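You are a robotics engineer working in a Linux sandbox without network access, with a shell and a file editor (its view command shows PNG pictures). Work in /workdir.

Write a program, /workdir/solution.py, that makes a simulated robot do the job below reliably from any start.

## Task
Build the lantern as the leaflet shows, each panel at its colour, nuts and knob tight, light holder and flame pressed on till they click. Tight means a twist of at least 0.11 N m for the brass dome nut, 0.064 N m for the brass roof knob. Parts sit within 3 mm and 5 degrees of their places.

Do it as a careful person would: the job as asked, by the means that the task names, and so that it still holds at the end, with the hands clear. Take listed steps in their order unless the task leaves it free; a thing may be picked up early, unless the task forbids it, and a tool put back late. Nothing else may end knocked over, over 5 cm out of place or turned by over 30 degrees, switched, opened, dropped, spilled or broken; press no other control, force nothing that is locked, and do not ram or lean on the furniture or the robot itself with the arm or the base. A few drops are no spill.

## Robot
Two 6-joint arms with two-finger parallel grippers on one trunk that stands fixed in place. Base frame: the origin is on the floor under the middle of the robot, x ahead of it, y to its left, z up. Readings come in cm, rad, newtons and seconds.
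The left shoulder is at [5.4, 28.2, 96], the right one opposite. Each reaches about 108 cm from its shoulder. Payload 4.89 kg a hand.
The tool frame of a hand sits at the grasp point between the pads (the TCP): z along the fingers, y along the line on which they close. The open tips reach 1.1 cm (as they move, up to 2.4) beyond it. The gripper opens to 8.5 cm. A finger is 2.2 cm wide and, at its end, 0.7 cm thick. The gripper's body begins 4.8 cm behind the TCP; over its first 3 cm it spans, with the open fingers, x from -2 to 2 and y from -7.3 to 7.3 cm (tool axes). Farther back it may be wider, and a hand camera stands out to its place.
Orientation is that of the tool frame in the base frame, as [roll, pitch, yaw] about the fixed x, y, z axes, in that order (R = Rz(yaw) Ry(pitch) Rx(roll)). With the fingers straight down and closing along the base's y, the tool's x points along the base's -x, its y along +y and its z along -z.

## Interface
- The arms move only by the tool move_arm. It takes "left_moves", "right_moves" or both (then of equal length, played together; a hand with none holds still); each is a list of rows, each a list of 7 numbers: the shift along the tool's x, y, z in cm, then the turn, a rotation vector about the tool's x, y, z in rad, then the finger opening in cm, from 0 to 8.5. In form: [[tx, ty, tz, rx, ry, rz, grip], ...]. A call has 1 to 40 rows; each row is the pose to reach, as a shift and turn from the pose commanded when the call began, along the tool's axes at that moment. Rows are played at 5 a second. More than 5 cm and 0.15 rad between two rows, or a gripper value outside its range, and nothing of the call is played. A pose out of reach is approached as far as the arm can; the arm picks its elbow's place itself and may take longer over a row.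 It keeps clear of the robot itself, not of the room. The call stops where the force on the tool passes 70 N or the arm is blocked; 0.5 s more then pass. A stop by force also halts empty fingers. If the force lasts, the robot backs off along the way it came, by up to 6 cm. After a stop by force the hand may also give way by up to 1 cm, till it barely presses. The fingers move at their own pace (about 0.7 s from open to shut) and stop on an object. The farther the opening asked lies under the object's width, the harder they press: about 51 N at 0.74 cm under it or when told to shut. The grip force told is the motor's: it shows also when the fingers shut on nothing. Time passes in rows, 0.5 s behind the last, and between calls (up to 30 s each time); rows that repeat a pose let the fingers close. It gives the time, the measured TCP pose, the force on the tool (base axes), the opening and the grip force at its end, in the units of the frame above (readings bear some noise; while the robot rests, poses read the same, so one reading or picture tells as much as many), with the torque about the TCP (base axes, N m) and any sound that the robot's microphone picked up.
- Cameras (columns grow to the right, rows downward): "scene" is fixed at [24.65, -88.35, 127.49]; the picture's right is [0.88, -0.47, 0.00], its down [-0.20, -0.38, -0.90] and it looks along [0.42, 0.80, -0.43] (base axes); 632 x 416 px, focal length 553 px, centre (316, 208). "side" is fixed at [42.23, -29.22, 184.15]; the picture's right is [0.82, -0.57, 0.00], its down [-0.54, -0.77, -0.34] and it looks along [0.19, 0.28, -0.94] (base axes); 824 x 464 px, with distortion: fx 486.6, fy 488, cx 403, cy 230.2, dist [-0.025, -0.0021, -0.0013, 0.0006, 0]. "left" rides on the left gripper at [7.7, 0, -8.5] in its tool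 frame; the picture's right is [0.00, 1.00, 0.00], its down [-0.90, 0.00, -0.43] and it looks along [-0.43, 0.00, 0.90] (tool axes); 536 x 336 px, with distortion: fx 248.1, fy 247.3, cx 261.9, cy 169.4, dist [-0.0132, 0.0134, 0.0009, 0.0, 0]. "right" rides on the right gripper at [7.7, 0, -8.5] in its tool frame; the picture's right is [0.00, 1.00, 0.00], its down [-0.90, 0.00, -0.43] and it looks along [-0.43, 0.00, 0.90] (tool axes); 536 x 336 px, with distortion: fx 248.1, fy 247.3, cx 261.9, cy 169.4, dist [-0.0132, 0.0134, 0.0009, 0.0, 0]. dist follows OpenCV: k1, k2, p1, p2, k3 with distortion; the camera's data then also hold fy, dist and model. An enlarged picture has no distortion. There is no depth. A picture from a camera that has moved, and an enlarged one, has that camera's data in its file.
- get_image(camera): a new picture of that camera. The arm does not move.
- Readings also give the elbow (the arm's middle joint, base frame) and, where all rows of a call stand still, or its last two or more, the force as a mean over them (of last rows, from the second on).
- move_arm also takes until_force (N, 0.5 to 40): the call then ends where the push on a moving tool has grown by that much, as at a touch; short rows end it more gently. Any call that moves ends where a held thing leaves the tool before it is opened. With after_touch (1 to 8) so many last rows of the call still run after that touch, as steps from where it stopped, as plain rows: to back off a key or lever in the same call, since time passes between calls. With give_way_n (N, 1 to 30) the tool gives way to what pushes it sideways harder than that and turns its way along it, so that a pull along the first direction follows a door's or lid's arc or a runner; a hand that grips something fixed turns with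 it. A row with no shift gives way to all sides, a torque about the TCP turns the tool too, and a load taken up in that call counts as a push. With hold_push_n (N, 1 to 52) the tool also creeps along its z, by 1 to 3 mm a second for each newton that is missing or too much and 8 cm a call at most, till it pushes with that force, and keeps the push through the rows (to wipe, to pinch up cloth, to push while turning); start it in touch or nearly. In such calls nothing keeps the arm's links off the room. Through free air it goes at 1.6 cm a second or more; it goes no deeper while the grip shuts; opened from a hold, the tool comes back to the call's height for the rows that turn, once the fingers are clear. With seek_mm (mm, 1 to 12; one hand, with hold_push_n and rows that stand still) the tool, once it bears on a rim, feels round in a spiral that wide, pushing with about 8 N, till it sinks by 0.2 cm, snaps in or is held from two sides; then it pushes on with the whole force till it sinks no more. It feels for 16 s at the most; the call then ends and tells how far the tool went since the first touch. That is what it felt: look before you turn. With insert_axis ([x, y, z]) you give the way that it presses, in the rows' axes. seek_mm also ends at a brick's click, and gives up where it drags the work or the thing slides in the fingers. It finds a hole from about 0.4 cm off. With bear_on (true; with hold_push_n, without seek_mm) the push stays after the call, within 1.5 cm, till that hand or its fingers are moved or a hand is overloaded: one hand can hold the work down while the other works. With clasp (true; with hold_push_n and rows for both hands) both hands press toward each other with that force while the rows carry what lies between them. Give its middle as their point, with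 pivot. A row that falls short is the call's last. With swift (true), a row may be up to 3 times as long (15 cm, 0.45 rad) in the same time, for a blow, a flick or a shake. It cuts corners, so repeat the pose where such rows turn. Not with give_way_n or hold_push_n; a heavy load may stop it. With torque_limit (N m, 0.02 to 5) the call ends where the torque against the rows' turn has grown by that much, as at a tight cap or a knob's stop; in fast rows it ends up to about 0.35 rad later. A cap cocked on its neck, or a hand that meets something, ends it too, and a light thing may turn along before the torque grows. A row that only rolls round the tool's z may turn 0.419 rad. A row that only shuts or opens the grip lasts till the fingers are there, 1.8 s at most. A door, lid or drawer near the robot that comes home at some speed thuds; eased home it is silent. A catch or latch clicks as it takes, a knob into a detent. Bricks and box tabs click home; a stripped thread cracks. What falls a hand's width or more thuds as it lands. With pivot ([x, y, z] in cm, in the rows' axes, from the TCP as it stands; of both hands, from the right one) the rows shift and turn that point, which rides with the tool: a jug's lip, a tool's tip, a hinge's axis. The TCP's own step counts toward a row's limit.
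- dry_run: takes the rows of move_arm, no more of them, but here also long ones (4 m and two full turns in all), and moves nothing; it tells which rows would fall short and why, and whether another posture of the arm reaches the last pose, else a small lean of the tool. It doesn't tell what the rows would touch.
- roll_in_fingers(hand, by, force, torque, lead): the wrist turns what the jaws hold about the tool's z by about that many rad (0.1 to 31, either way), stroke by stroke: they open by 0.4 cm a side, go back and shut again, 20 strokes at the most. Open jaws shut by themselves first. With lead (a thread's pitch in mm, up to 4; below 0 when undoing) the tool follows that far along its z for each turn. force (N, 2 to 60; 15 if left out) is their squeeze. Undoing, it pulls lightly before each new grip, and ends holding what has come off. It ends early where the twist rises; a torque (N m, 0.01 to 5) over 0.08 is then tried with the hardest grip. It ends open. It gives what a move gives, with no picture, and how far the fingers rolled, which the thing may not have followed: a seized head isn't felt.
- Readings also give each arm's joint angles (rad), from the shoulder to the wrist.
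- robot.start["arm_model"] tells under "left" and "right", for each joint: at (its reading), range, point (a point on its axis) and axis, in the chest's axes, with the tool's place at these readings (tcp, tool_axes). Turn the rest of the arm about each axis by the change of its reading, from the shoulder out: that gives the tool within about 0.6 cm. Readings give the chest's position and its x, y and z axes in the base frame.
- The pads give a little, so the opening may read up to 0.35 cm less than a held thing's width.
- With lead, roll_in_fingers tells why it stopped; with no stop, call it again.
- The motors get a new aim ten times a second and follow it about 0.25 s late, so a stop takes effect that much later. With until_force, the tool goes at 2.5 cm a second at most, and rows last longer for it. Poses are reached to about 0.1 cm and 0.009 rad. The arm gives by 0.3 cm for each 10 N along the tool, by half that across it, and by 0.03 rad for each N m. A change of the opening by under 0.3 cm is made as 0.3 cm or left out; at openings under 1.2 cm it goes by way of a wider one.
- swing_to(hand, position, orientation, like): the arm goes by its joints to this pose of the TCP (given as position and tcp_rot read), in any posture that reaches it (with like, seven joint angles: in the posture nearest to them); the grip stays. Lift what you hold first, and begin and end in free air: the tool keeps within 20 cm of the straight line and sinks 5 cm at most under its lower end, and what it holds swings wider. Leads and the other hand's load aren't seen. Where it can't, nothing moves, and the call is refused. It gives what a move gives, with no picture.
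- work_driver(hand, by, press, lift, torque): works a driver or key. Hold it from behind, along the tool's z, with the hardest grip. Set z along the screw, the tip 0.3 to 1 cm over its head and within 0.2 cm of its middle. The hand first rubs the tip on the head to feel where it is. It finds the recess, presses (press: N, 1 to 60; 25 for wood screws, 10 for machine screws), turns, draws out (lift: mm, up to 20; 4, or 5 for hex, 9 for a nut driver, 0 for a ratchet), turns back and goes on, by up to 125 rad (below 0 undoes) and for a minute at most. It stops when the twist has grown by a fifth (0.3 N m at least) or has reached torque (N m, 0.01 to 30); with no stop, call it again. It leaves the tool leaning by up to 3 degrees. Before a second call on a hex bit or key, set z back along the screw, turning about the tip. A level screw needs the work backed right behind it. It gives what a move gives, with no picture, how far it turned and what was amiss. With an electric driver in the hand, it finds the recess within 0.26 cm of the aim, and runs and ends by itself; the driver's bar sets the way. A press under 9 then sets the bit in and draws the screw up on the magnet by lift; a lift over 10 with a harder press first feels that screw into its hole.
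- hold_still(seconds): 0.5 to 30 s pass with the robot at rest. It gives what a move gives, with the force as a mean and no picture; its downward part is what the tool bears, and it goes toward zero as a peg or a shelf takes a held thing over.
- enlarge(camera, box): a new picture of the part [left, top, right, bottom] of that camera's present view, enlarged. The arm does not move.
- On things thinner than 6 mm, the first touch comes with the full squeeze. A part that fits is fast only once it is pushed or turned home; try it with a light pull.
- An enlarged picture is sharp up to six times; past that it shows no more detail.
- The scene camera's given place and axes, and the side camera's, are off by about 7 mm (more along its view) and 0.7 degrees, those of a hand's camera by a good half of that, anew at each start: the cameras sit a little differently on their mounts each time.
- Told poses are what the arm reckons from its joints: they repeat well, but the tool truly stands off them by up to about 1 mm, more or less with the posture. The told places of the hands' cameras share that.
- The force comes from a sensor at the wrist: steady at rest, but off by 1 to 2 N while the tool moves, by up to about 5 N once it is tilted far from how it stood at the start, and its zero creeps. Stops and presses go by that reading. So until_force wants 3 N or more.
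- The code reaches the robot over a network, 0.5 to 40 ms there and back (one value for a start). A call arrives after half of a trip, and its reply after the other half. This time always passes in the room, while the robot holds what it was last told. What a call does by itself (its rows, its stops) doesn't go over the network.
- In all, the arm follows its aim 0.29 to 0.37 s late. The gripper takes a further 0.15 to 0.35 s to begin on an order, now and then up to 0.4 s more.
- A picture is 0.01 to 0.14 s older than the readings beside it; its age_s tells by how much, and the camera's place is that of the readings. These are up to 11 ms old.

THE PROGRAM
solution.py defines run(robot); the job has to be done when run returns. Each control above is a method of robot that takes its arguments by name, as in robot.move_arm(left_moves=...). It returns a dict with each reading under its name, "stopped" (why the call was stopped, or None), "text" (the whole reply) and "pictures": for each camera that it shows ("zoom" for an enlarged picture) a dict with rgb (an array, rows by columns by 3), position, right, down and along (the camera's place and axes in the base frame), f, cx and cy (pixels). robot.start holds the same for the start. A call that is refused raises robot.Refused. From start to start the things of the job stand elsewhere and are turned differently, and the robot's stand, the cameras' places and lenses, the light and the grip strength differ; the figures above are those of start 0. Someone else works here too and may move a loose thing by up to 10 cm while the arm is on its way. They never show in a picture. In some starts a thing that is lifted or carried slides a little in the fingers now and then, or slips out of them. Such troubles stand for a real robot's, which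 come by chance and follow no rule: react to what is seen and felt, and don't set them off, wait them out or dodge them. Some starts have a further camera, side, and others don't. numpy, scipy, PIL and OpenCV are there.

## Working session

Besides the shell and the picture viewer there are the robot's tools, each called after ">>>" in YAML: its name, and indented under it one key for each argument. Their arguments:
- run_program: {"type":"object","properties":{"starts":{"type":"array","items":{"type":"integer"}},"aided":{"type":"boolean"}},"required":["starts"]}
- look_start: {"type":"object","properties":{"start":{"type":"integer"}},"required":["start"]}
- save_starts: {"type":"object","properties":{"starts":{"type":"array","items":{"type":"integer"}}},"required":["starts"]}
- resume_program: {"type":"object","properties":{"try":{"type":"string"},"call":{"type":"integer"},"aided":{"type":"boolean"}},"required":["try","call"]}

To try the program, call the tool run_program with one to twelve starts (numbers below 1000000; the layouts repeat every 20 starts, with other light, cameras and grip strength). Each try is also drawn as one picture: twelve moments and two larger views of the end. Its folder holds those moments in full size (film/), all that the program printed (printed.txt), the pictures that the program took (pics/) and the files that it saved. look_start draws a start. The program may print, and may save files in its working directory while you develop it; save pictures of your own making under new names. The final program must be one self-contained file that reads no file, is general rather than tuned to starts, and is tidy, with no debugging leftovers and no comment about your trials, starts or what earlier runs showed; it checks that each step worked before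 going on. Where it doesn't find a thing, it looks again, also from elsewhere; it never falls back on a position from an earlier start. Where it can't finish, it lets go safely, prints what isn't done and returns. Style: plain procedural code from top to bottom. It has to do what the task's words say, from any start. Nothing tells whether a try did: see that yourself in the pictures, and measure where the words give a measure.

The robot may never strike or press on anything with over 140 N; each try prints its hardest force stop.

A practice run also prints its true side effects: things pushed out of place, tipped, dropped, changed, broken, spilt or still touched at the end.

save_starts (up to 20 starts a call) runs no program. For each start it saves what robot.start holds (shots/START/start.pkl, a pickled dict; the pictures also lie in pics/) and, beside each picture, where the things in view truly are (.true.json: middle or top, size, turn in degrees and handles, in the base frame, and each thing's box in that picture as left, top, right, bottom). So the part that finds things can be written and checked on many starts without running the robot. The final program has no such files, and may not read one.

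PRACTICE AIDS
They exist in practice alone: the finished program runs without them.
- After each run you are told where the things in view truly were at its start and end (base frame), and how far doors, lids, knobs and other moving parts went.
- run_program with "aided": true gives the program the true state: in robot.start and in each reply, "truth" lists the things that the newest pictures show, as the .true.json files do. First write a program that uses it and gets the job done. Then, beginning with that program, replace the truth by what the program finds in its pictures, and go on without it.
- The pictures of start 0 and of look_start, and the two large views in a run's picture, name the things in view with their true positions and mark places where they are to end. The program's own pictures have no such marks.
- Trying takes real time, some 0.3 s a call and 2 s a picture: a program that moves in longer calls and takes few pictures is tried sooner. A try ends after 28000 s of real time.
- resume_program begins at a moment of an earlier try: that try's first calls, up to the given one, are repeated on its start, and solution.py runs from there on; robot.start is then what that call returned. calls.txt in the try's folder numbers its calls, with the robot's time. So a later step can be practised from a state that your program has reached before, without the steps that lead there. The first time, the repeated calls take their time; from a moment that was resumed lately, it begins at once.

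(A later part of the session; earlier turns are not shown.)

```bash
cd /workdir && python3 lg.py 015_start6 50 70 | cut -c1-160; for s in 0 1 2 3 11 13 19; do python3 lg.py 015_start$s 50 72 'u4.0.*TOUCH|u3.0.*TOUCH|-> check_hold' | tail -2 | cut -c1-100; done;  python3 lg.py 015_start3 150 330 'flame|check_hold|TOUCH|!!|hover' | cut -c1-140 | head -60
```

```text
 53 96.0 meas #8 base n1 sh 0.85 [81.06 -12.52 74.13] yaw -0.1 tilt 0.1 TRUE [81.0, -12.5] z74.0 y-90.0 t0
 53 96.0 -> seems_unmoved 1.0
 54 96.0 -> check_hold [-0.26 0.03 2.63] yaw -180.0 tilt 178.9
 56 98.3 move r {u4.0} [80.74 -12.46 79.55] F [-0.4 0.8 0.2] w 4.49 | 
 56 98.3 -> hover [80.68 -12.54 79.54] yaw 180.0 tilt 178.9
 58 101.3 move r {u3.0} [80.66 -12.58 78.82] F [0. 0.6 1.5] w 4.49 | 
 59 102.5 move r {u4.0} [80.66 -12.58 78.82] F [-0.2 0.7 1.7] w 4.49 | s3 TOUCH
 69 117.3 move r {u5.0} [80.97 -12.45 80.01] F [0.2 0.9 1.8] w 3.52 | s14 TOUCH
 70 119.9 move r {'hold_push_n': 12} [81.05 -12.45 79.94] F [1.4 0.2 11.5] w 3.56 | 
 54 89.5 -> check_hold [-0.04 -0.02 2.47] yaw -180.0 tilt 178.3
 50 93.0 -> check_hold [0. -0.04 2.44] yaw -180.0 tilt 179.3
 55 98.4 -> check_hold [-0.17 -0.06 2.59] yaw -179.9 tilt 178.9
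 50 84.8 -> check_hold [0.06 -0.01 2.46] yaw 180.0 tilt 178.9
 55 90.1 -> check_hold [-0.06 0.03 2.66] yaw 180.0 tilt 179.3
 54 88.7 -> check_hold [-0.21 0.05 2.59] yaw 180.0 tilt 179.1
 50 87.5 -> check_hold [0.01 -0.01 2.43] yaw -180.0 tilt 178.6
 55 92.9 -> check_hold [-0.04 -0.03 2.42] yaw 180.0 tilt 179.1
 54 89.4 -> check_hold [-0.14 -0.03 2.61] yaw 180.0 tilt 179.7
 52 93.1 -> check_hold [-0.06 -0. 2.44] yaw -180.0 tilt 179.2
 57 98.3 -> check_hold [-0.12 -0.02 2.43] yaw -180.0 tilt 178.8
 150 243.2 fit #49 flame n1 sh 0.78 [-0.03, 0.05, -0.01, 0.0, -0.0, 0.0]
 150 243.2 -> check_hold [-0.05 0.05 2.67] yaw 120.0 tilt 179.8
 154 249.4 check_hold right
 155 249.4 fit #51 flame n1 sh 0.53 [-0.0, 0.01, -0.0, 0.0, -0.0, 0.0]
 155 249.4 fit #52 flame n1 sh 0.48 [-0.01, 0.01, 0.04, -0.0, -0.03, -0.0]
 155 249.4 fit #53 flame n1 sh 0.48 [-0.01, 0.01, 0.04, -0.0, -0.03, -0.0]
 155 249.4 fit #54 flame n1 sh 0.48 [-0.01, 0.01, 0.04, -0.0, -0.03, -0.0]
 155 249.4 fit #55 flame n1 sh 0.49 [-0.01, 0.01, 0.04, 0.0, -0.03, -0.0]
 155 249.4 fit #56 flame n1 sh 0.48 [-0.01, 0.01, 0.04, -0.0, -0.03, -0.0]
 155 249.4 fit #57 flame n1 sh 0.48 [-0.01, 0.01, 0.04, 0.0, -0.03, -0.0]
 155 249.4 -> check_hold [-0.06 0.06 2.67] yaw 120.0 tilt 180.0
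 157 251.6 -> hover [70.54 -22.35 82.5] yaw -165.1 tilt 180.0
 163 258.8 move r {u3.0} [70.58 -22.35 81.87] F [0. -0.6 -1.] w 1.33 | s8 TOUCH
 166 262.9 move r {u3.0} [70.69 -22.38 81.95] F [0.2 -0.3 -0.3] w 1.33 | s8 TOUCH
 169 267.1 move r {u3.0} [70.59 -22.24 81.9] F [0.8 -0.5 -0.5] w 1.33 | s8 TOUCH
 173 272.4 move r {u3.0} [70.48 -22.23 81.95] F [0.2 -0.4 -0.6] w 1.33 | s8 TOUCH
 180 280.4 move r {u3.0} [70.32 -22.37 82.07] F [0. -0.7 -0.7] w 1.33 | s7 TOUCH
 187 288.3 move r {u3.0} [70.5 -22.55 82.07] F [0.2 -0.8 0.2] w 1.33 | s7 TOUCH
 191 293.2 move r {u3.0} [70.64 -22.44 82.] F [-0.3 -0.1 -0.3] w 1.33 | s7 TOUCH
 198 301.2 move r {u3.0} [70.86 -22.39 82.06] F [0. -0.3 0.6] w 1.33 | s7 TOUCH
 202 306.0 move r {u3.0} [70.79 -22.14 82.08] F [0. -0.6 0.3] w 1.33 | s6 TOUCH
 205 309.9 move r {u3.0} [70.61 -22.04 82.07] F [-0.1 -0.4 0.2] w 1.33 | s7 TOUCH
 210 315.9 move r {u3.0} [70.45 -22.05 82.07] F [0. -0.5 0.3] w 1.33 | s7 TOUCH
 216 322.8 move r {u3.0} [70.28 -22.19 82.06] F [0.3 -0.3 0.2] w 1.33 | s7 TOUCH
 219 326.6 move r {u3.0} [70.22 -22.38 82.07] F [0. -0.6 0.1] w 1.33 | s7 TOUCH
 223 331.6 move r {u3.0} [70.29 -22.5 82.08] F [0.4 -0.4 -0.3] w 1.33 | s7 TOUCH
 227 336.4 move r {u3.0} [70.45 -22.69 82.08] F [-0.1 -0.4 0.4] w 1.33 | s7 TOUCH
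 231 341.3 move r {u3.0} [70.65 -22.64 82.07] F [-0.4 -0.3 0.1] w 1.33 | s7 TOUCH
 234 345.2 move r {u3.0} [70.78 -22.55 82.07] F [-0.2 -0.6 0.3] w 1.33 | s7 TOUCH
 235 346.2 !! enter the flame does not go in
 235 346.2 !! put_flame the flame does not go in
 243 358.9 put_flame
 248 366.0 is_there flame
 248 366.0 hover
 248 366.0 check_hold right
 249 366.0 fit #60 flame n1 sh 0.68 [-0.0, -0.0, 0.0, 0.0, -0.0, 0.0]
 249 366.0 fit #61 flame n1 sh 0.70 [-0.02, 0.0, 0.03, 0.0, 0.0, -0.0]
 249 366.0 fit #62 flame n1 sh 0.70 [-0.02, 0.0, 0.03, 0.0, 0.0, -0.0]
 249 366.0 fit #63 flame n1 sh 0.70 [-0.02, 0.0, 0.03, 0.0, 0.0, -0.0]
 249 366.0 fit #64 flame n1 sh 0.70 [-0.02, 0.0, 0.03, 0.0, 0.0, -0.0]
 249 366.0 fit #65 flame n1 sh 0.70 [-0.02, 0.0, 0.03, 0.0, 0.0, -0.0]
 249 366.0 fit #66 flame n1 sh 0.70 [-0.02, 0.0, 0.03, 0.0, 0.0, -0.0]
 249 366.0 -> check_hold [-0.06 0.06 2.67] yaw 120.0 tilt 179.9
 252 370.6 check_hold right
 253 370.6 fit #68 flame n1 sh 0.66 [0.0, 0.0, 0.0, 0.0, -0.0, 0.0]
 253 370.6 fit #69 flame n1 sh 0.63 [-0.03, 0.0, 0.04, 0.0, 0.0, 0.0]
 253 370.6 fit #70 flame n1 sh 0.63 [-0.03, 0.0, 0.04, 0.0, 0.0, 0.0]
 253 370.6 fit #71 flame n1 sh 0.63 [-0.03, 0.0, 0.04, 0.0, 0.0, 0.0]
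 253 370.6 fit #72 flame n1 sh 0.63 [-0.03, 0.0, 0.04, 0.0, 0.0, 0.0]
 253 370.6 fit #73 flame n1 sh 0.63 [-0.03, 0.0, 0.04, 0.0, 0.0, 0.0]
 253 370.6 fit #74 flame n1 sh 0.63 [-0.03, 0.0, 0.04, 0.0, 0.0, 0.0]
 253 370.6 -> check_hold [-0.06 0.06 2.67] yaw 120.0 tilt 179.9
 255 372.7 -> hover [70.53 -22.36 82.48] yaw -165.1 tilt 179.9
 261 380.0 move r {u3.0} [70.57 -22.35 81.87] F [0.3 -0.3 -1.1] w 1.33 | s8 TOUCH
 265 384.9 move r {u3.0} [70.7 -22.41 82.01] F [0.2 -0.2 -0.7] w 1.33 | s7 TOUCH
 268 389.1 move r {u3.0} [70.59 -22.22 81.91] F [0. -0.3 -0.2] w 1.33 | s8 TOUCH
 275 397.2 move r {u3.0} [70.48 -22.22 81.91] F [0.4 -0.1 -0.2] w 1.33 | s8 TOUCH
 282 405.4 move r {u3.0} [70.39 -22.3 81.99] F [0.4 -0.8 -0.6] w 1.33 | s8 TOUCH
 285 409.3 move r {u3.0} [70.39 -22.5 82.07] F [0.4 -0.5 0.2] w 1.33 | s7 TOUCH
 290 415.1 move r {u3.0} [70.65 -22.49 82.07] F [0.3 -0.3 0.] w 1.33 | s7 TOUCH
```

```bash
cd /workdir && python3 lg.py 015_start3 30 150 'meas.*(light|base|holder)' | cut -c1-130;  python3 lg.py 015_start3 330 400 'flame|TOUCH|!!|hover|hold_push|meas' | grep -v fit | cut -c1-140 | tail -22; python3 lg.py 015_start6 45 56 'fit' | cut -c1-120
```

```text
 36 64.8 meas #3 base n2 sh 0.88 [70.74 -22.18 74.06] yaw 14.8 tilt 0.1 TRUE [70.8, -22.2] z74.0 y-75.0 t0
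 42 75.7 meas #4 holder n2 sh 0.93 [64.18 -38.94 74.72] yaw 2.9 tilt 1.8 ag 0.74
 45 78.5 meas #5 holder n1 sh 0.88 [64.23 -38.93 74.67] yaw 2.9 tilt 0.2 
 45 78.5 meas #6 holder n4 sh 0.82 [64.22 -38.94 74.69] yaw 2.9 tilt 0.2 
 53 88.7 meas #14 base n1 sh 0.80 [70.73 -22.14 74.08] yaw 14.7 tilt 0.1 TRUE [70.8, -22.2] z74.0 y-75.0 t0
 75 122.8 meas #22 holder n2 sh 0.69 [70.6 -22.24 75.87] yaw 14.7 tilt 0.1 
 81 133.2 meas #23 light n2 sh 1.00 [64.57 -46.95 74.63] yaw 2.3 tilt 0.5 TRUE [64.6, -47.0] z74.6 y-88.0 t0 ag 0.78
 84 136.5 meas #24 light n1 sh 1.00 [64.6 -46.91 74.64] yaw 2.2 tilt 0.0 TRUE [64.6, -47.0] z74.6 y-88.0 t0
 84 136.5 meas #25 light n4 sh 0.97 [64.58 -46.93 74.66] yaw 2.1 tilt 0.2 TRUE [64.6, -47.0] z74.6 y-88.0 t0
 92 146.8 meas #27 base n1 sh 0.84 [70.6 -22.2 74.07] yaw 14.8 tilt 0.1 TRUE [70.7, -22.2] z74.0 y-75.0 t0
 107 168.2 meas #29 light n2 sh 0.71 [70.6 -22.27 76.38] yaw 14.8 tilt 0.2 TRUE [70.6, -22.3] z76.3 y-75.0 t0
 112 175.3 meas #30 light n2 sh 0.67 [70.58 -22.28 76.38] yaw 14.9 tilt 0.1 TRUE [70.6, -22.3] z76.3 y-75.0 t0
 335 468.8 move r {u3.0} [70.79 -22.51 82.08] F [0.4 -0.6 0.] w 1.33 | s7 TOUCH
 336 469.8 !! enter the flame does not go in
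 336 469.8 !! put_flame the flame does not go in
 344 482.5 meas #75 base n2 sh 0.82 [70.58 -22.24 74.04] yaw 14.7 tilt 0.1 TRUE [70.7, -22.2] z74.0 y-75.0 t0
 344 482.5 put_flame
 349 489.6 meas #76 light n2 sh 0.74 [70.53 -22.24 76.38] yaw 14.6 tilt 0.0 TRUE [70.6, -22.3] z76.3 y-76.0 t0
 349 489.6 is_there flame
 349 489.6 hover
 353 494.2 meas #84 base n1 sh 0.85 [70.63 -22.19 74.08] yaw 14.8 tilt 0.1 TRUE [70.7, -22.2] z74.0 y-75.0 t0
 356 496.3 -> hover [70.49 -22.32 82.5] yaw -165.4 tilt 179.8
 360 501.7 move r {u4.0} [70.54 -22.27 81.49] F [0.1 -0.8 0.2] w 1.33 | s3 TOUCH
 366 511.8 move r {u5.0} [70.43 -21.83 83.71] F [0.3 -0.7 -1.] w 0.0 | heard: snap s17 TOUCH
 367 512.8 CHECKPOINT flame
 373 523.1 meas #92 rod n2 sh 0.74 [74.21 -16.14 89.72] yaw 14.7 tilt 0.0 
 379 537.4 meas #93 post n2 sh 0.87 [60.15 1.6 74.66] yaw 177.0 tilt 0.2 TRUE [60.2, 1.6] z74.6 y-4.0 t0 ag 0.63
 382 541.6 meas #94 post n1 sh 0.95 [60.12 1.58 74.63] yaw 86.7 tilt 0.1 TRUE [60.2, 1.6] z74.6 y-4.0 t0
 382 541.6 meas #95 post n4 sh 0.88 [60.13 1.6 74.56] yaw 86.1 tilt 0.2 TRUE [60.2, 1.6] z74.6 y-4.0 t0
 385 547.5 hover
 389 554.3 meas #103 base n1 sh 0.85 [70.55 -22.27 74.07] yaw 14.8 tilt 0.0 TRUE [70.7, -22.2] z74.0 y-75.0 t0
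 392 556.5 -> hover [74.18 -16.05 101.49] yaw 104.8 tilt 179.9
 49 90.8 fit #7 holder n1 sh 0.89 [-0.02, 0.03, -0.0, 0.0, -0.0, -0.0]
 54 96.0 fit #9 holder n1 sh 0.70 [-0.09, -0.02, -0.0, 0.0, 0.04, 0.0]
 54 96.0 fit #10 holder n1 sh 0.62 [0.38, 0.0, -0.05, -0.0, -0.19, -0.0]
 54 96.0 fit #11 holder n1 sh 0.87 [-0.23, -0.0, 0.19, 0.0, 0.02, 0.0]
 54 96.0 fit #12 holder n1 sh 0.62 [0.37, 0.0, -0.03, -0.0, -0.2, -0.0]
 54 96.0 fit #13 holder n1 sh 0.63 [0.39, 0.0, -0.07, -0.0, -0.19, -0.0]
 54 96.0 fit #14 holder n1 sh 0.63 [0.39, 0.0, -0.07, -0.0, -0.19, -0.0]
 54 96.0 fit #15 holder n1 sh 0.63 [0.39, 0.0, -0.06, -0.0, -0.19, -0.0]
```

```bash
cd /workdir && ls && wc -l src/*.py && cat build.sh
```

```text
__pycache__
build.sh
dev
lg.py
mont.py
pics
resume.py
runs
shots
show.py
smoke.py
solution.py
src
start0
tab.py
tab.txt
   94 src/core.py
  139 src/detect.py
  448 src/handle.py
  129 src/motion.py
   73 src/parts.py
  403 src/steps.py
  196 src/vision.py
 1482 total
#!/bin/bash
# build.sh [dev main file]
cd /workdir; SRC="src/core.py src/motion.py src/vision.py src/parts.py src/detect.py src/handle.py src/steps.py"
if [ -n "$1" ]; then cat $SRC dev/wrap.py $1 > solution.py; else cat $SRC > solution.py; fi
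python3 -m py_compile solution.py && (python3 -m pyflakes solution.py 2>/dev/null | head; wc -l solution.py)
```

```bash
cd /workdir && cat src/core.py src/motion.py
```

```text
"""Builds the printed lantern. Lengths are in cm, angles in rad, poses are 4 x 4 matrices in the base frame."""
import cv2
import numpy as np
from scipy.spatial.transform import Rotation

QUARTER = np.pi / 2
UP = np.array([0.0, 0.0, 1.0])
S = {}                                  # the robot, its latest readings and what has been found so far


class Trouble(Exception):
    """A step went wrong; it may be tried again."""


# ---------------------------------------------------------------- geometry

def vec(*a):
    return np.array(a, float)


def norm(v):
    return float(np.linalg.norm(v))


def unit(v):
    return np.asarray(v, float) / norm(v)


def wrap(a, period=2 * np.pi):
    return (a + period / 2) % period - period / 2


def rot(v):
    return cv2.Rodrigues(np.array(v, float))[0]


def rotvec(R):
    return Rotation.from_matrix(R).as_rotvec()


def rz(a):
    return rot([0, 0, a])


def frame(p=(0, 0, 0), R=np.eye(3)):
    T = np.eye(4)
    T[:3, :3], T[:3, 3] = R, p
    return T


def inv(T):
    return frame(-T[:3, :3].T @ T[:3, 3], T[:3, :3].T)


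def apply(T, p):
    return np.asarray(p, float) @ T[:3, :3].T + T[:3, 3]


def bearing(v):
    return float(np.arctan2(v[1], v[0]))


def level(a):
    return vec(np.cos(a), np.sin(a), 0)


def flatten(T):
    return frame(T[:3, 3], rz(bearing(T[:3, 0])))


def raised(T, dz):
    return frame(T[:3, 3] + dz * UP, T[:3, :3])


def shifted(T, x):
    """T moved by x[:3] and turned by x[3:6] about its own origin, in the axes that T is given in."""
    return frame(T[:3, 3] + x[:3], rot(x[3:6]) @ T[:3, :3])


def down(p, yaw=0.0, lean=0.0):
    """Tool pose with the fingers down and the camera facing along yaw; lean tips the fingers that way."""
    return frame(p, rz(yaw) @ np.diag([-1.0, 1.0, -1.0]) @ rot([0, -lean, 0]))


def box(x, y, z):
    """Corners of a box; each side is a range or a half-width."""
    sides = [s if np.ndim(s) else (-s, s) for s in (x, y, z)]
    return np.array([[a, b, c] for a in sides[0] for b in sides[1] for c in sides[2]], float)


def lathe(profile, at=(0, 0), sides=32):
    """Vertices of a round body from its (radius, height) pairs."""
    a = np.arange(sides) * 2 * np.pi / sides
    return np.concatenate([np.c_[at[0] + r * np.cos(a), at[1] + r * np.sin(a), np.full(sides, z)] for r, z in profile])


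# ---------------------------------------------------------------- the arms

ARM_SPAN, WRIST_SIDE, WRIST_OFFSET, HAND_LENGTH, ROLL_LIMIT = 81.7, 13.4, 10.0, 24.2, 2.97


def note(reply):
    S['now'] = reply
    S['clicked'] = S.get('clicked') or 'snap' in reply['text']
    return reply


def tcp(hand):
    now = S['now']
    return frame(now[hand + '_position'], Rotation.from_euler('xyz', now[hand + '_tcp_rot']).as_matrix())


def opening(hand):
    return S['now'][hand + '_gripper_width']


def force(hand):
    return vec(*S['now'][hand + '_force'])


def tip_reach(width):
    """How far the fingertips stand beyond the TCP at this opening."""
    return float(np.interp(width, (0, 1.5, 3, 4, 5, 6, 7, 8.5), (2.36, 2.40, 2.31, 2.22, 2.08, 1.87, 1.6, 1.06)))


def finger_shapes(width):
    """Convex pieces, in tool axes, that cover both fingers."""
    tip, y = tip_reach(width), width / 2
    pad = box(1.15, (y, y + 0.9), (tip - 3.9, tip + 0.05))
    link = np.r_[box(1.8, (y, y + 3.0), (tip - 4.5, tip - 3.6)), box(1.9, (0.5, 7.0), (-8, -7))]
    return [piece * (1, side, 1) for piece in (pad, link) for side in (1, -1)]


def posture(hand, T):
    """For a tool pose: how much reach the arm has left, the arm's heading, and the wrist's roll."""
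    side = 1 if hand == 'right' else -1
    wrist = T[:3, 3] - HAND_LENGTH * T[:3, 2] - S['shoulder', hand]
    heading = bearing(wrist) - side * np.arcsin(min(1.0, WRIST_SIDE / norm(wrist[:2])))
    axis = np.cross(T[:3, 2], level(heading + QUARTER))
    if norm(axis) < 0.35:
        return -10.0, heading, 0.0
    axis = unit(axis)
    joint = wrist - WRIST_OFFSET * axis
    roll = np.arctan2(-axis @ T[:3, 1], -axis @ T[:3, 0])
    return ARM_SPAN - np.hypot(joint @ level(heading), joint[2]), heading, roll


def reachable(hand, *poses, spare=0.3):
    return all(slack > spare and abs(roll) < ROLL_LIMIT for slack, _, roll in (posture(hand, T) for T in poses))


def swing_and_yaw(T):
    axis = np.cross(-UP, T[:3, 2])
    swing = axis * np.arctan2(norm(axis), -T[2, 2]) / max(norm(axis), 1e-9)
    return swing, bearing(-rot(-swing) @ T[:3, 0])


def between(hand, A, B, step, turn):
    """Poses along the straight way from A to B; the wrist rolls the way round that its joint allows."""
    (swing_a, yaw_a), (swing_b, yaw_b) = swing_and_yaw(A), swing_and_yaw(B)
    allowed = sum(posture(hand, B)[1:]) - sum(posture(hand, A)[1:])
    spin = allowed + wrap(yaw_b - yaw_a - allowed)
    n = int(np.ceil(max(1.0, norm(B[:3, 3] - A[:3, 3]) / step, (abs(spin) + norm(swing_b - swing_a)) / turn)))
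    return [frame(A[:3, 3] + t * (B[:3, 3] - A[:3, 3]),
                  rot(swing_a + t * (swing_b - swing_a)) @ down((0, 0, 0), yaw_a + t * spin)[:3, :3])
            for t in np.arange(1, n + 1) / n]


def play(hand, poses, **options):
    """One move_arm call through these poses. Keeps track of the pose that is commanded afterwards."""
    start = S['aim', hand]
    steps = [inv(start) @ T for T in poses]
    rows = [[float(x) for x in (*D[:3, 3], *rotvec(D[:3, :3]), S['grip', hand])] for D in steps]
    reply = note(S['robot'].move_arm(**{hand + '_moves': rows}, **options))
    now, aim = tcp(hand), poses[-1]
    way = aim[:3, 3] - start[:3, 3]
    if reply['stopped'] and norm(way) > 1e-3:
        aim = frame(start[:3, 3] + unit(way) * ((now[:3, 3] - start[:3, 3]) @ unit(way)), aim[:3, :3])
    if norm(now[:3, 3] - aim[:3, 3]) > (0.15 if norm(force(hand)) < 2.5 and not options else 0.6):
        aim = frame(now[:3, 3], aim[:3, :3])
    S['aim', hand] = now if norm(rotvec(now[:3, :3].T @ aim[:3, :3])) > 0.04 else aim
    if 'left the tool' in (reply['stopped'] or ''):
        S['aim', hand] = now
        raise Trouble('the %s slipped out of the fingers' % part_with(hand))
    return reply


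def part_with(hand):
    """Notes that the load has left the hand, and where. Returns its name."""
    kind, H = S['held', hand] or ('load', np.eye(4))
    S['held', hand], S['last'] = None, tcp(hand) @ H
    return kind


def go(hand, *targets, grip=None, step=4.0, turn=0.14):
    """Moves through free air, by straight lines, from target to target."""
    if grip is not None:
        S['grip', hand] = grip
    poses = [S['aim', hand]]
    for T in targets:
        poses += between(hand, poses[-1], T, step, turn) + [T]
    poses = poses[1:]
    while poses:
        turned = [norm(rotvec(S['aim', hand][:3, :3].T @ T[:3, :3])) > 2.9 for T in poses[:40]]
        n = turned.index(True) if any(turned) else len(turned)
        reply = play(hand, poses[:n])
        if reply['stopped']:
            raise Trouble('the %s hand was stopped on its way: %s' % (hand, reply['stopped']))
        poses = poses[n:]
    if norm(tcp(hand)[:3, 3] - targets[-1][:3, 3]) > 1.0:
        raise Trouble('the %s hand did not get where it was sent' % hand)


def begin(robot):
    S.clear()
    S['robot'] = robot
    start = note(robot.start)
    for hand in ('left', 'right'):
        S['aim', hand], S['grip', hand], S['held', hand] = tcp(hand), 8.5, None
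        S['shoulder', hand] = vec(*start['chest position']) + start['arm_model'][hand]['point'][0]
        S['lens', hand] = as_view(hand, start['pictures'][hand])
        S['mount', hand] = inv(tcp(hand)) @ S['lens', hand]['told']
        S['fix', hand] = np.eye(4)
```

```bash
cd /workdir && cat src/vision.py src/parts.py
```

```text
# ---------------------------------------------------------------- pictures and outline fitting

def as_view(camera, picture):
    axes = np.array([picture['right'], picture['down'], picture['along']], float).T
    told = frame(picture['position'], Rotation.from_matrix(axes).as_matrix())
    return {'camera': camera, 'told': told, 'f': picture['f'], 'centre': vec(picture['cx'], picture['cy']) - 0.5,
            'rgb': np.asarray(picture['rgb'], np.float32)}


def look(hand, target=None, radius=None, past_load=True):
    """A picture from a hand's camera: all of its view, or enlarged to show this radius round the target."""
    lens = S['lens', hand]
    height, width = lens['rgb'].shape[:2]
    window = [0, 0, width, height]
    if target is not None:
        q = apply(inv(tcp(hand) @ S['mount', hand] @ S['fix', hand]), target)
        half = np.clip(radius * lens['f'] / max(q[2], 1.0), height / 12, height / 2) * vec(width / height, 1)
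        middle = np.clip(to_pixels(lens, q), half, (width, height) - half)
        window = [int(round(c)) for c in (*(middle - half), *(middle + half))]
    view = as_view(hand, S['robot'].enlarge(camera=hand, box=window)['pictures']['zoom'])
    view['tool'] = view['told'] @ inv(S['mount', hand])
    hiding = finger_shapes(opening(hand))
    if past_load and S['held', hand]:
        kind, H = S['held', hand]
        hiding += [apply(H, piece) for piece in pieces_of(kind)]
    view['fingers'] = [apply(inv(eye(view)) @ view['tool'], piece) for piece in hiding]
    return view


def eye(view):
    """True pose of the camera that took this view."""
    return view['told'] @ S['fix', view['camera']]


def to_pixels(view, q):
    return q[..., :2] / np.maximum(q[..., 2:], 0.5) * view['f'] + view['centre']


def project(view, p):
    return to_pixels(view, apply(inv(eye(view)), p))


def on_level(view, uv, z):
    """Where the rays through these pixels meet the level plane at height z."""
    E = eye(view)
    xy = (np.asarray(uv, float) - view['centre']) / view['f']
    ray = np.concatenate([xy, np.ones_like(xy[..., :1])], -1) @ E[:3, :3].T
    return E[:3, 3] + ray * ((z - E[2, 3]) / np.minimum(ray[..., 2:], -1e-3))


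HUES = {'wood': (44, 14, 0.11), 'orange': (65, 5, 0.3), 'brass': (75, 11, 0.22), 'yellow': (76, 12, 0.15),
        'green': (115, 28, 0.1), 'pink': (-5, 18, 0.1), 'blue': (-155, 35, 0.08)}     # hue, its spread, least strength


def ramp(x, low, high):
    return np.clip((x - low) / (high - low), 0, 1)


def tints(view):
    """Log brightness and two log colour ratios of each pixel."""
    r, g, b = cv2.split(np.log(cv2.GaussianBlur(view['rgb'], (0, 0), 0.8) + 10))
    return cv2.merge([(r + g + b) / 3, r - g, g - b])


def likeness(view, surface):
    """Two pictures: one in which this kind of surface is higher than its surroundings, and where the colour suits it."""
    if surface not in view:
        light, u, v = cv2.split(tints(view) - S['grey', view['camera']])
        colour = np.hypot(u, v)
        if surface == 'hole':
            view[surface] = -light, np.ones_like(light)
        elif surface in ('white', 'black'):
            view[surface] = light * (1.2 if surface == 'white' else -2.0), ramp(colour, 0.3, 0.15)
        else:
            hue, width, faint = HUES[surface]
            off = np.abs(wrap(np.degrees(np.arctan2(v, u)) - hue, 360))
            bright = ramp(light + (2 * u + v) / 3, -0.4, -0.05) if surface == 'orange' else 1.0
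            view[surface] = [ramp(colour, faint, 2 * faint) * ramp(off, width + min(width, 7), width) * bright] * 2
    return view[surface]


def channel(view, surface):
    """A picture in which the edges of this kind of surface show as steps."""
    if 'edges' not in view:
        r, g, b = cv2.split(cv2.GaussianBlur(view['rgb'], (0, 0), 0.8))
        light = 0.5 * np.log((r + g + b) / 3 + 12)
        warm, gold = (r - b) / (r + b + 16), (g - b) / (g + b + 16)
        view['edges'] = {'black': -light, 'hole': -light, 'wood': warm, 'brass': gold, 'orange': gold,
                         'any': cv2.merge([light, warm, gold])}
    return view['edges'].get(surface, view['edges']['any'])


def sample(image, uv):
    uv = np.asarray(uv, np.float32)
    return cv2.remap(image, uv[..., 0], uv[..., 1], cv2.INTER_LINEAR, borderMode=cv2.BORDER_REPLICATE)


def hull(uv):
    return cv2.convexHull(uv.astype(np.float32), returnPoints=False)[:, 0]


def inside(polygon, uv, margin):
    edge = np.roll(polygon, -1, 0) - polygon
    normal = np.c_[edge[:, 1], -edge[:, 0]] / (np.linalg.norm(edge, axis=1)[:, None] + 1e-9)
    return (uv @ normal.T - (polygon * normal).sum(1)).max(1) < margin


def outline(view, pieces, covers, T, spacing=4.0):
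    """Points, in the part's frame, along the visible outline of convex pieces, with their outward picture normals."""
    def polygon(vertices):
        uv = to_pixels(view, apply(T, vertices))
        order = hull(uv)
        return vertices[order], uv[order], apply(T, vertices[order])[:, 2]

    shapes = [polygon(p) for p in pieces]
    masks = [polygon(p)[1] for p in covers]
    height, width = view['rgb'].shape[:2]
    points, normals = [np.zeros((0, 3))], [np.zeros((0, 2))]
    for i, (P, uv, depth) in enumerate(shapes):
        edge = np.roll(uv, -1, 0) - uv
        length = np.linalg.norm(edge, axis=1) + 1e-9
        end = np.cumsum(length)
        s = np.arange(spacing / 2, end[-1], max(spacing, end[-1] / 300))
        k = np.searchsorted(end, s)
        t = (1 - (end[k] - s) / length[k])[:, None]
        j = (k + 1) % len(P)
        at = uv[k] + t * edge[k]
        t = t * depth[k, None] / (t * depth[k, None] + (1 - t) * depth[j, None])
        keep = (at > 4).all(1) & (at < (width - 5, height - 5)).all(1)
        for other in masks + [shape[1] for n, shape in enumerate(shapes) if n != i]:
            keep &= ~inside(other, at, 2.0)
        points.append((P[k] + t * (P[j] - P[k]))[keep])
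        normals.append((np.c_[edge[k, 1], -edge[k, 0]] / length[k, None])[keep])
    return np.concatenate(points), np.concatenate(normals)


def edge_profiles(view, name, uv, normals, reach):
    """Strength of the step from inside to outside, at each offset along each normal."""
    stride = max(1.0, reach / 14)
    t = np.arange(-np.ceil(reach / stride) - 2, np.ceil(reach / stride) + 3) * stride
    line = uv[:, None] + normals[:, None] * t[None, :, None]
    side = 1.3 * normals[:, None, ::-1] * (1, -1)
    value = sum(sample(channel(view, name), line + k * side) for k in (-1, 0, 1)) / 3
    step = (value[:, :-4] + 2 * value[:, 1:-3] - 2 * value[:, 3:-1] - value[:, 4:]) / 3
    return t[2:-2], np.linalg.norm(step, axis=2) if step.ndim == 3 else step


def edge_offsets(view, name, uv, normals, reach):
    t, step = edge_profiles(view, name, uv, normals, reach)
    k = np.argmax((np.maximum(step, 0) ** 0.7 * np.exp(-(t / reach) ** 2))[:, 1:-1], 1) + 1
    rows = np.arange(len(k))
    for _ in range(2):
        k = np.clip(k + np.argmax([step[rows, k + d] for d in (-1, 0, 1)], 0) - 1, 1, len(t) - 2)
    a, b, c = (step[rows, k + d] for d in (-1, 0, 1))
    peak = (b >= a) & (b >= c)
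    return t[k] + np.clip((a - c) / (2 * np.minimum(a - 2 * b + c, -1e-6)), -0.5, 0.5) * (t[1] - t[0]), b * peak


def fit(model, place, spread, views, reaches=(0.4, 0.25, 0.15, 0.08, 0.05), x=None):
    """Fits parameters x, so that the model at place(x, view), in camera axes, lies on the edges in the views.

    spread is how far each parameter is expected from zero. Returns x and the share of the outline that lies on an edge.
    """
    spread = np.asarray(spread, float)
    x = np.zeros(len(spread)) if x is None else np.array(x, float)
    share = 0.0
    for reach in reaches:
        J, miss, weight, tolerance = [], [], [], []
        for view in views:
            T = place(x, view)
            nudged = [place(x + 1e-4 * e, view) for e in np.eye(len(x))]
            hands = [apply(inv(T), cover) for cover in view.get('fingers', [])]
            for name, pieces, covers in model:
                P, N = outline(view, pieces, covers + hands, T)
                if len(P) < 3:
                    continue
                q = apply(T, P)
                uv = to_pixels(view, q)
                scale = view['f'] / np.median(q[:, 2])
                offset, strength = edge_offsets(view, name, uv, N, max(3.0, reach * scale))
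                J.append(np.stack([((to_pixels(view, apply(M, P)) - uv) * N).sum(1) / 1e-4 for M in nudged], 1) / scale)
                miss.append(offset / scale)
                weight.append(np.clip((strength - 0.02) / 0.08, 0, 1))
                tolerance.append(np.full(len(P), max(0.025, 1.2 / scale)))
        if not J:
            return x, 0.0
        J, miss, weight, tolerance = map(np.concatenate, (J, miss, weight, tolerance))
        dx = np.zeros(len(x))
        for width in np.geomspace(reach, reach / 5, 6):
            w = weight / (1 + ((miss - J @ dx) / np.maximum(width, tolerance / 2)) ** 2) ** 2 / (2 * tolerance) ** 2
            dx = np.linalg.solve(J.T @ (J * w[:, None]) + np.diag(spread ** -2.0), J.T @ (w * miss) - x / spread ** 2)
        x = x + dx
        share = float(np.mean((np.abs(miss - J @ dx) < tolerance) * np.minimum(1, 3 * weight)))
    return x, share


# ---------------------------------------------------------------- the parts
# A model is a list of (surface, convex pieces, pieces that hide them); z runs up from the part's foot.

TABLE, TRAY = 74.0, 74.6                                    # about where things stand
BASE_FLOOR, ROD_TOP, POST_HEIGHT, PANEL_HEIGHT = 1.8, 15.7, 12.0, 11.9
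CORNERS = [vec(5, 5, 0), vec(5, -5, 0), vec(-5, 5, 0), vec(-5, -5, 0)]
SIDES = {'blue': 0.0, 'pink': QUARTER, 'yellow': np.pi, 'green': -QUARTER}      # where each colour's tab faces
RODS = [lathe([(0.3, BASE_FLOOR), (0.3, ROD_TOP)], c, 8) for c in CORNERS]


def turned(piece, a):
    return piece @ rz(a).T


def standing(turns=1, span=2 * np.pi):
    return [frame(R=rz(a)) for a in np.arange(turns) * span / turns]


def lying(model, tilt=0.0, turns=16):
    """Poses of a part on its side, its head raised by tilt."""
    R = rot([0, QUARTER - tilt, 0])
    low = min((piece @ R.T)[:, 2].min() for _, pieces, _ in model for piece in pieces)
    return [T @ frame(-low * UP, R) for T in standing(turns)]


def part_models():
    tab = np.r_[box((6.22, 7.03), 2.0, (2.25, 2.25)), box((7.03, 7.03), 2.0, (1.5, 1.5))]
    top = (POST_HEIGHT, POST_HEIGHT)
    notches = [box((0.5, 1.3), 0.3, top), box(0.3, (-1.3, -0.5), top)]
    models = {
        'base': [('wood', [box(7, 7, (0.4, 2.22))], RODS)] + [(c, [turned(tab, a)], RODS) for c, a in SIDES.items()],
        'holder': [('brass', [lathe([(2.26, 1.3)])], []), ('hole', [lathe([(0.47, 0.3)], sides=16)], [])],
        'light': [('white', [lathe([(1.9, 0), (1.9, 2.3), (1.82, 2.38)])], [])],
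        'flame': [('orange', [lathe([(0.62, 0), (0.62, 0.85), (0.65, 1.25), (0.4, 2.0), (0.05, 2.6)], sides=16)], [])],
        'rod': [('steel', [lathe([(0.26, -1.2), (0.26, -0.06), (0.205, 0)], sides=24)], [lathe([(0.4, -1.5), (0.4, -1.0)], sides=8)])],
        'post': [('wood', [box(1.1, 1.1, (0, POST_HEIGHT))], notches),
                 ('hole', [lathe([(0.32, POST_HEIGHT)], sides=16), box((0.59, 1.1), 0.21, top),
                           box(0.21, (-1.1, -0.59), top)], [box((1, 1.3), 0.4, top), box(0.4, (-1.3, -1), top)])],
        'frame': [('wood', [turned(box((3.19, 7), 7, (0, 1)), a) for a in SIDES.values()], []),
                  ('hole', [lathe([(0.35, 1)], c, 16) for c in CORNERS], [])],
        'nut': [('brass', [lathe([(0.876, 0), (0.876, 1.15), (0.75, 1.52), (0.4, 1.72), (0.05, 1.8)], sides=24)], [])],
        'roof': [('black', [np.r_[box(3.69, 3.69, (0.74, 0.98)), box(1.18, 1.18, (2.75, 2.75))],
                            box(1.18, 1.18, (2.75, 3.96))], [])],
        'knob': [('brass', [lathe([(0.76, 0), (0.76, 1.06)], sides=24),
                            lathe([(0.7, 1.15), (1.1, 1.5), (1.1, 2.4), (0.9, 2.7), (0.55, 2.85)], sides=24)], [])]}
    models.update({colour: [(colour, [box(0.15, 4.3, (0, PANEL_HEIGHT))], [])] for colour in SIDES})
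    return models


MODELS = part_models()
UNSEEN = {'holder': [lathe([(2.25, 0), (2.25, 1.38)])], 'roof': [box(3.1, 3.1, (0, 0.74)), lathe([(0.28, 3.96), (0.28, 4.85)], sides=8)],
          'light': [lathe([(0.25, 2.38), (0.25, 3.05)], sides=8)]}      # pieces whose outline is of no use
RESTS = {'base': standing(36), 'holder': standing(), 'light': standing(), 'post': standing(24),
         'frame': standing(12, QUARTER), 'roof': standing(9, QUARTER),
         'flame': standing() + lying(MODELS['flame'], -0.1), 'nut': standing() + lying(MODELS['nut'], turns=12),
         'knob': standing() + lying(MODELS['knob'], 0.19), **{colour: standing(24, np.pi) for colour in SIDES}}
GRAIN = {'base': 0.35, 'frame': 0.25, 'roof': 0.3, 'holder': 0.2, 'light': 0.2, 'post': 0.15, 'nut': 0.12, 'knob': 0.12,
         'flame': 0.12, **dict.fromkeys(SIDES, 0.35)}      # the detail at which each part is searched for


def pieces_of(kind):
    return [piece for _, pieces, _ in MODELS[kind] for piece in pieces] + UNSEEN.get(kind, [])


def corners_of(kind):
    return np.concatenate(pieces_of(kind))


def middle(kind, T):
    points = corners_of(kind)
    return apply(T, (points.min(0) + points.max(0)) / 2)
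```

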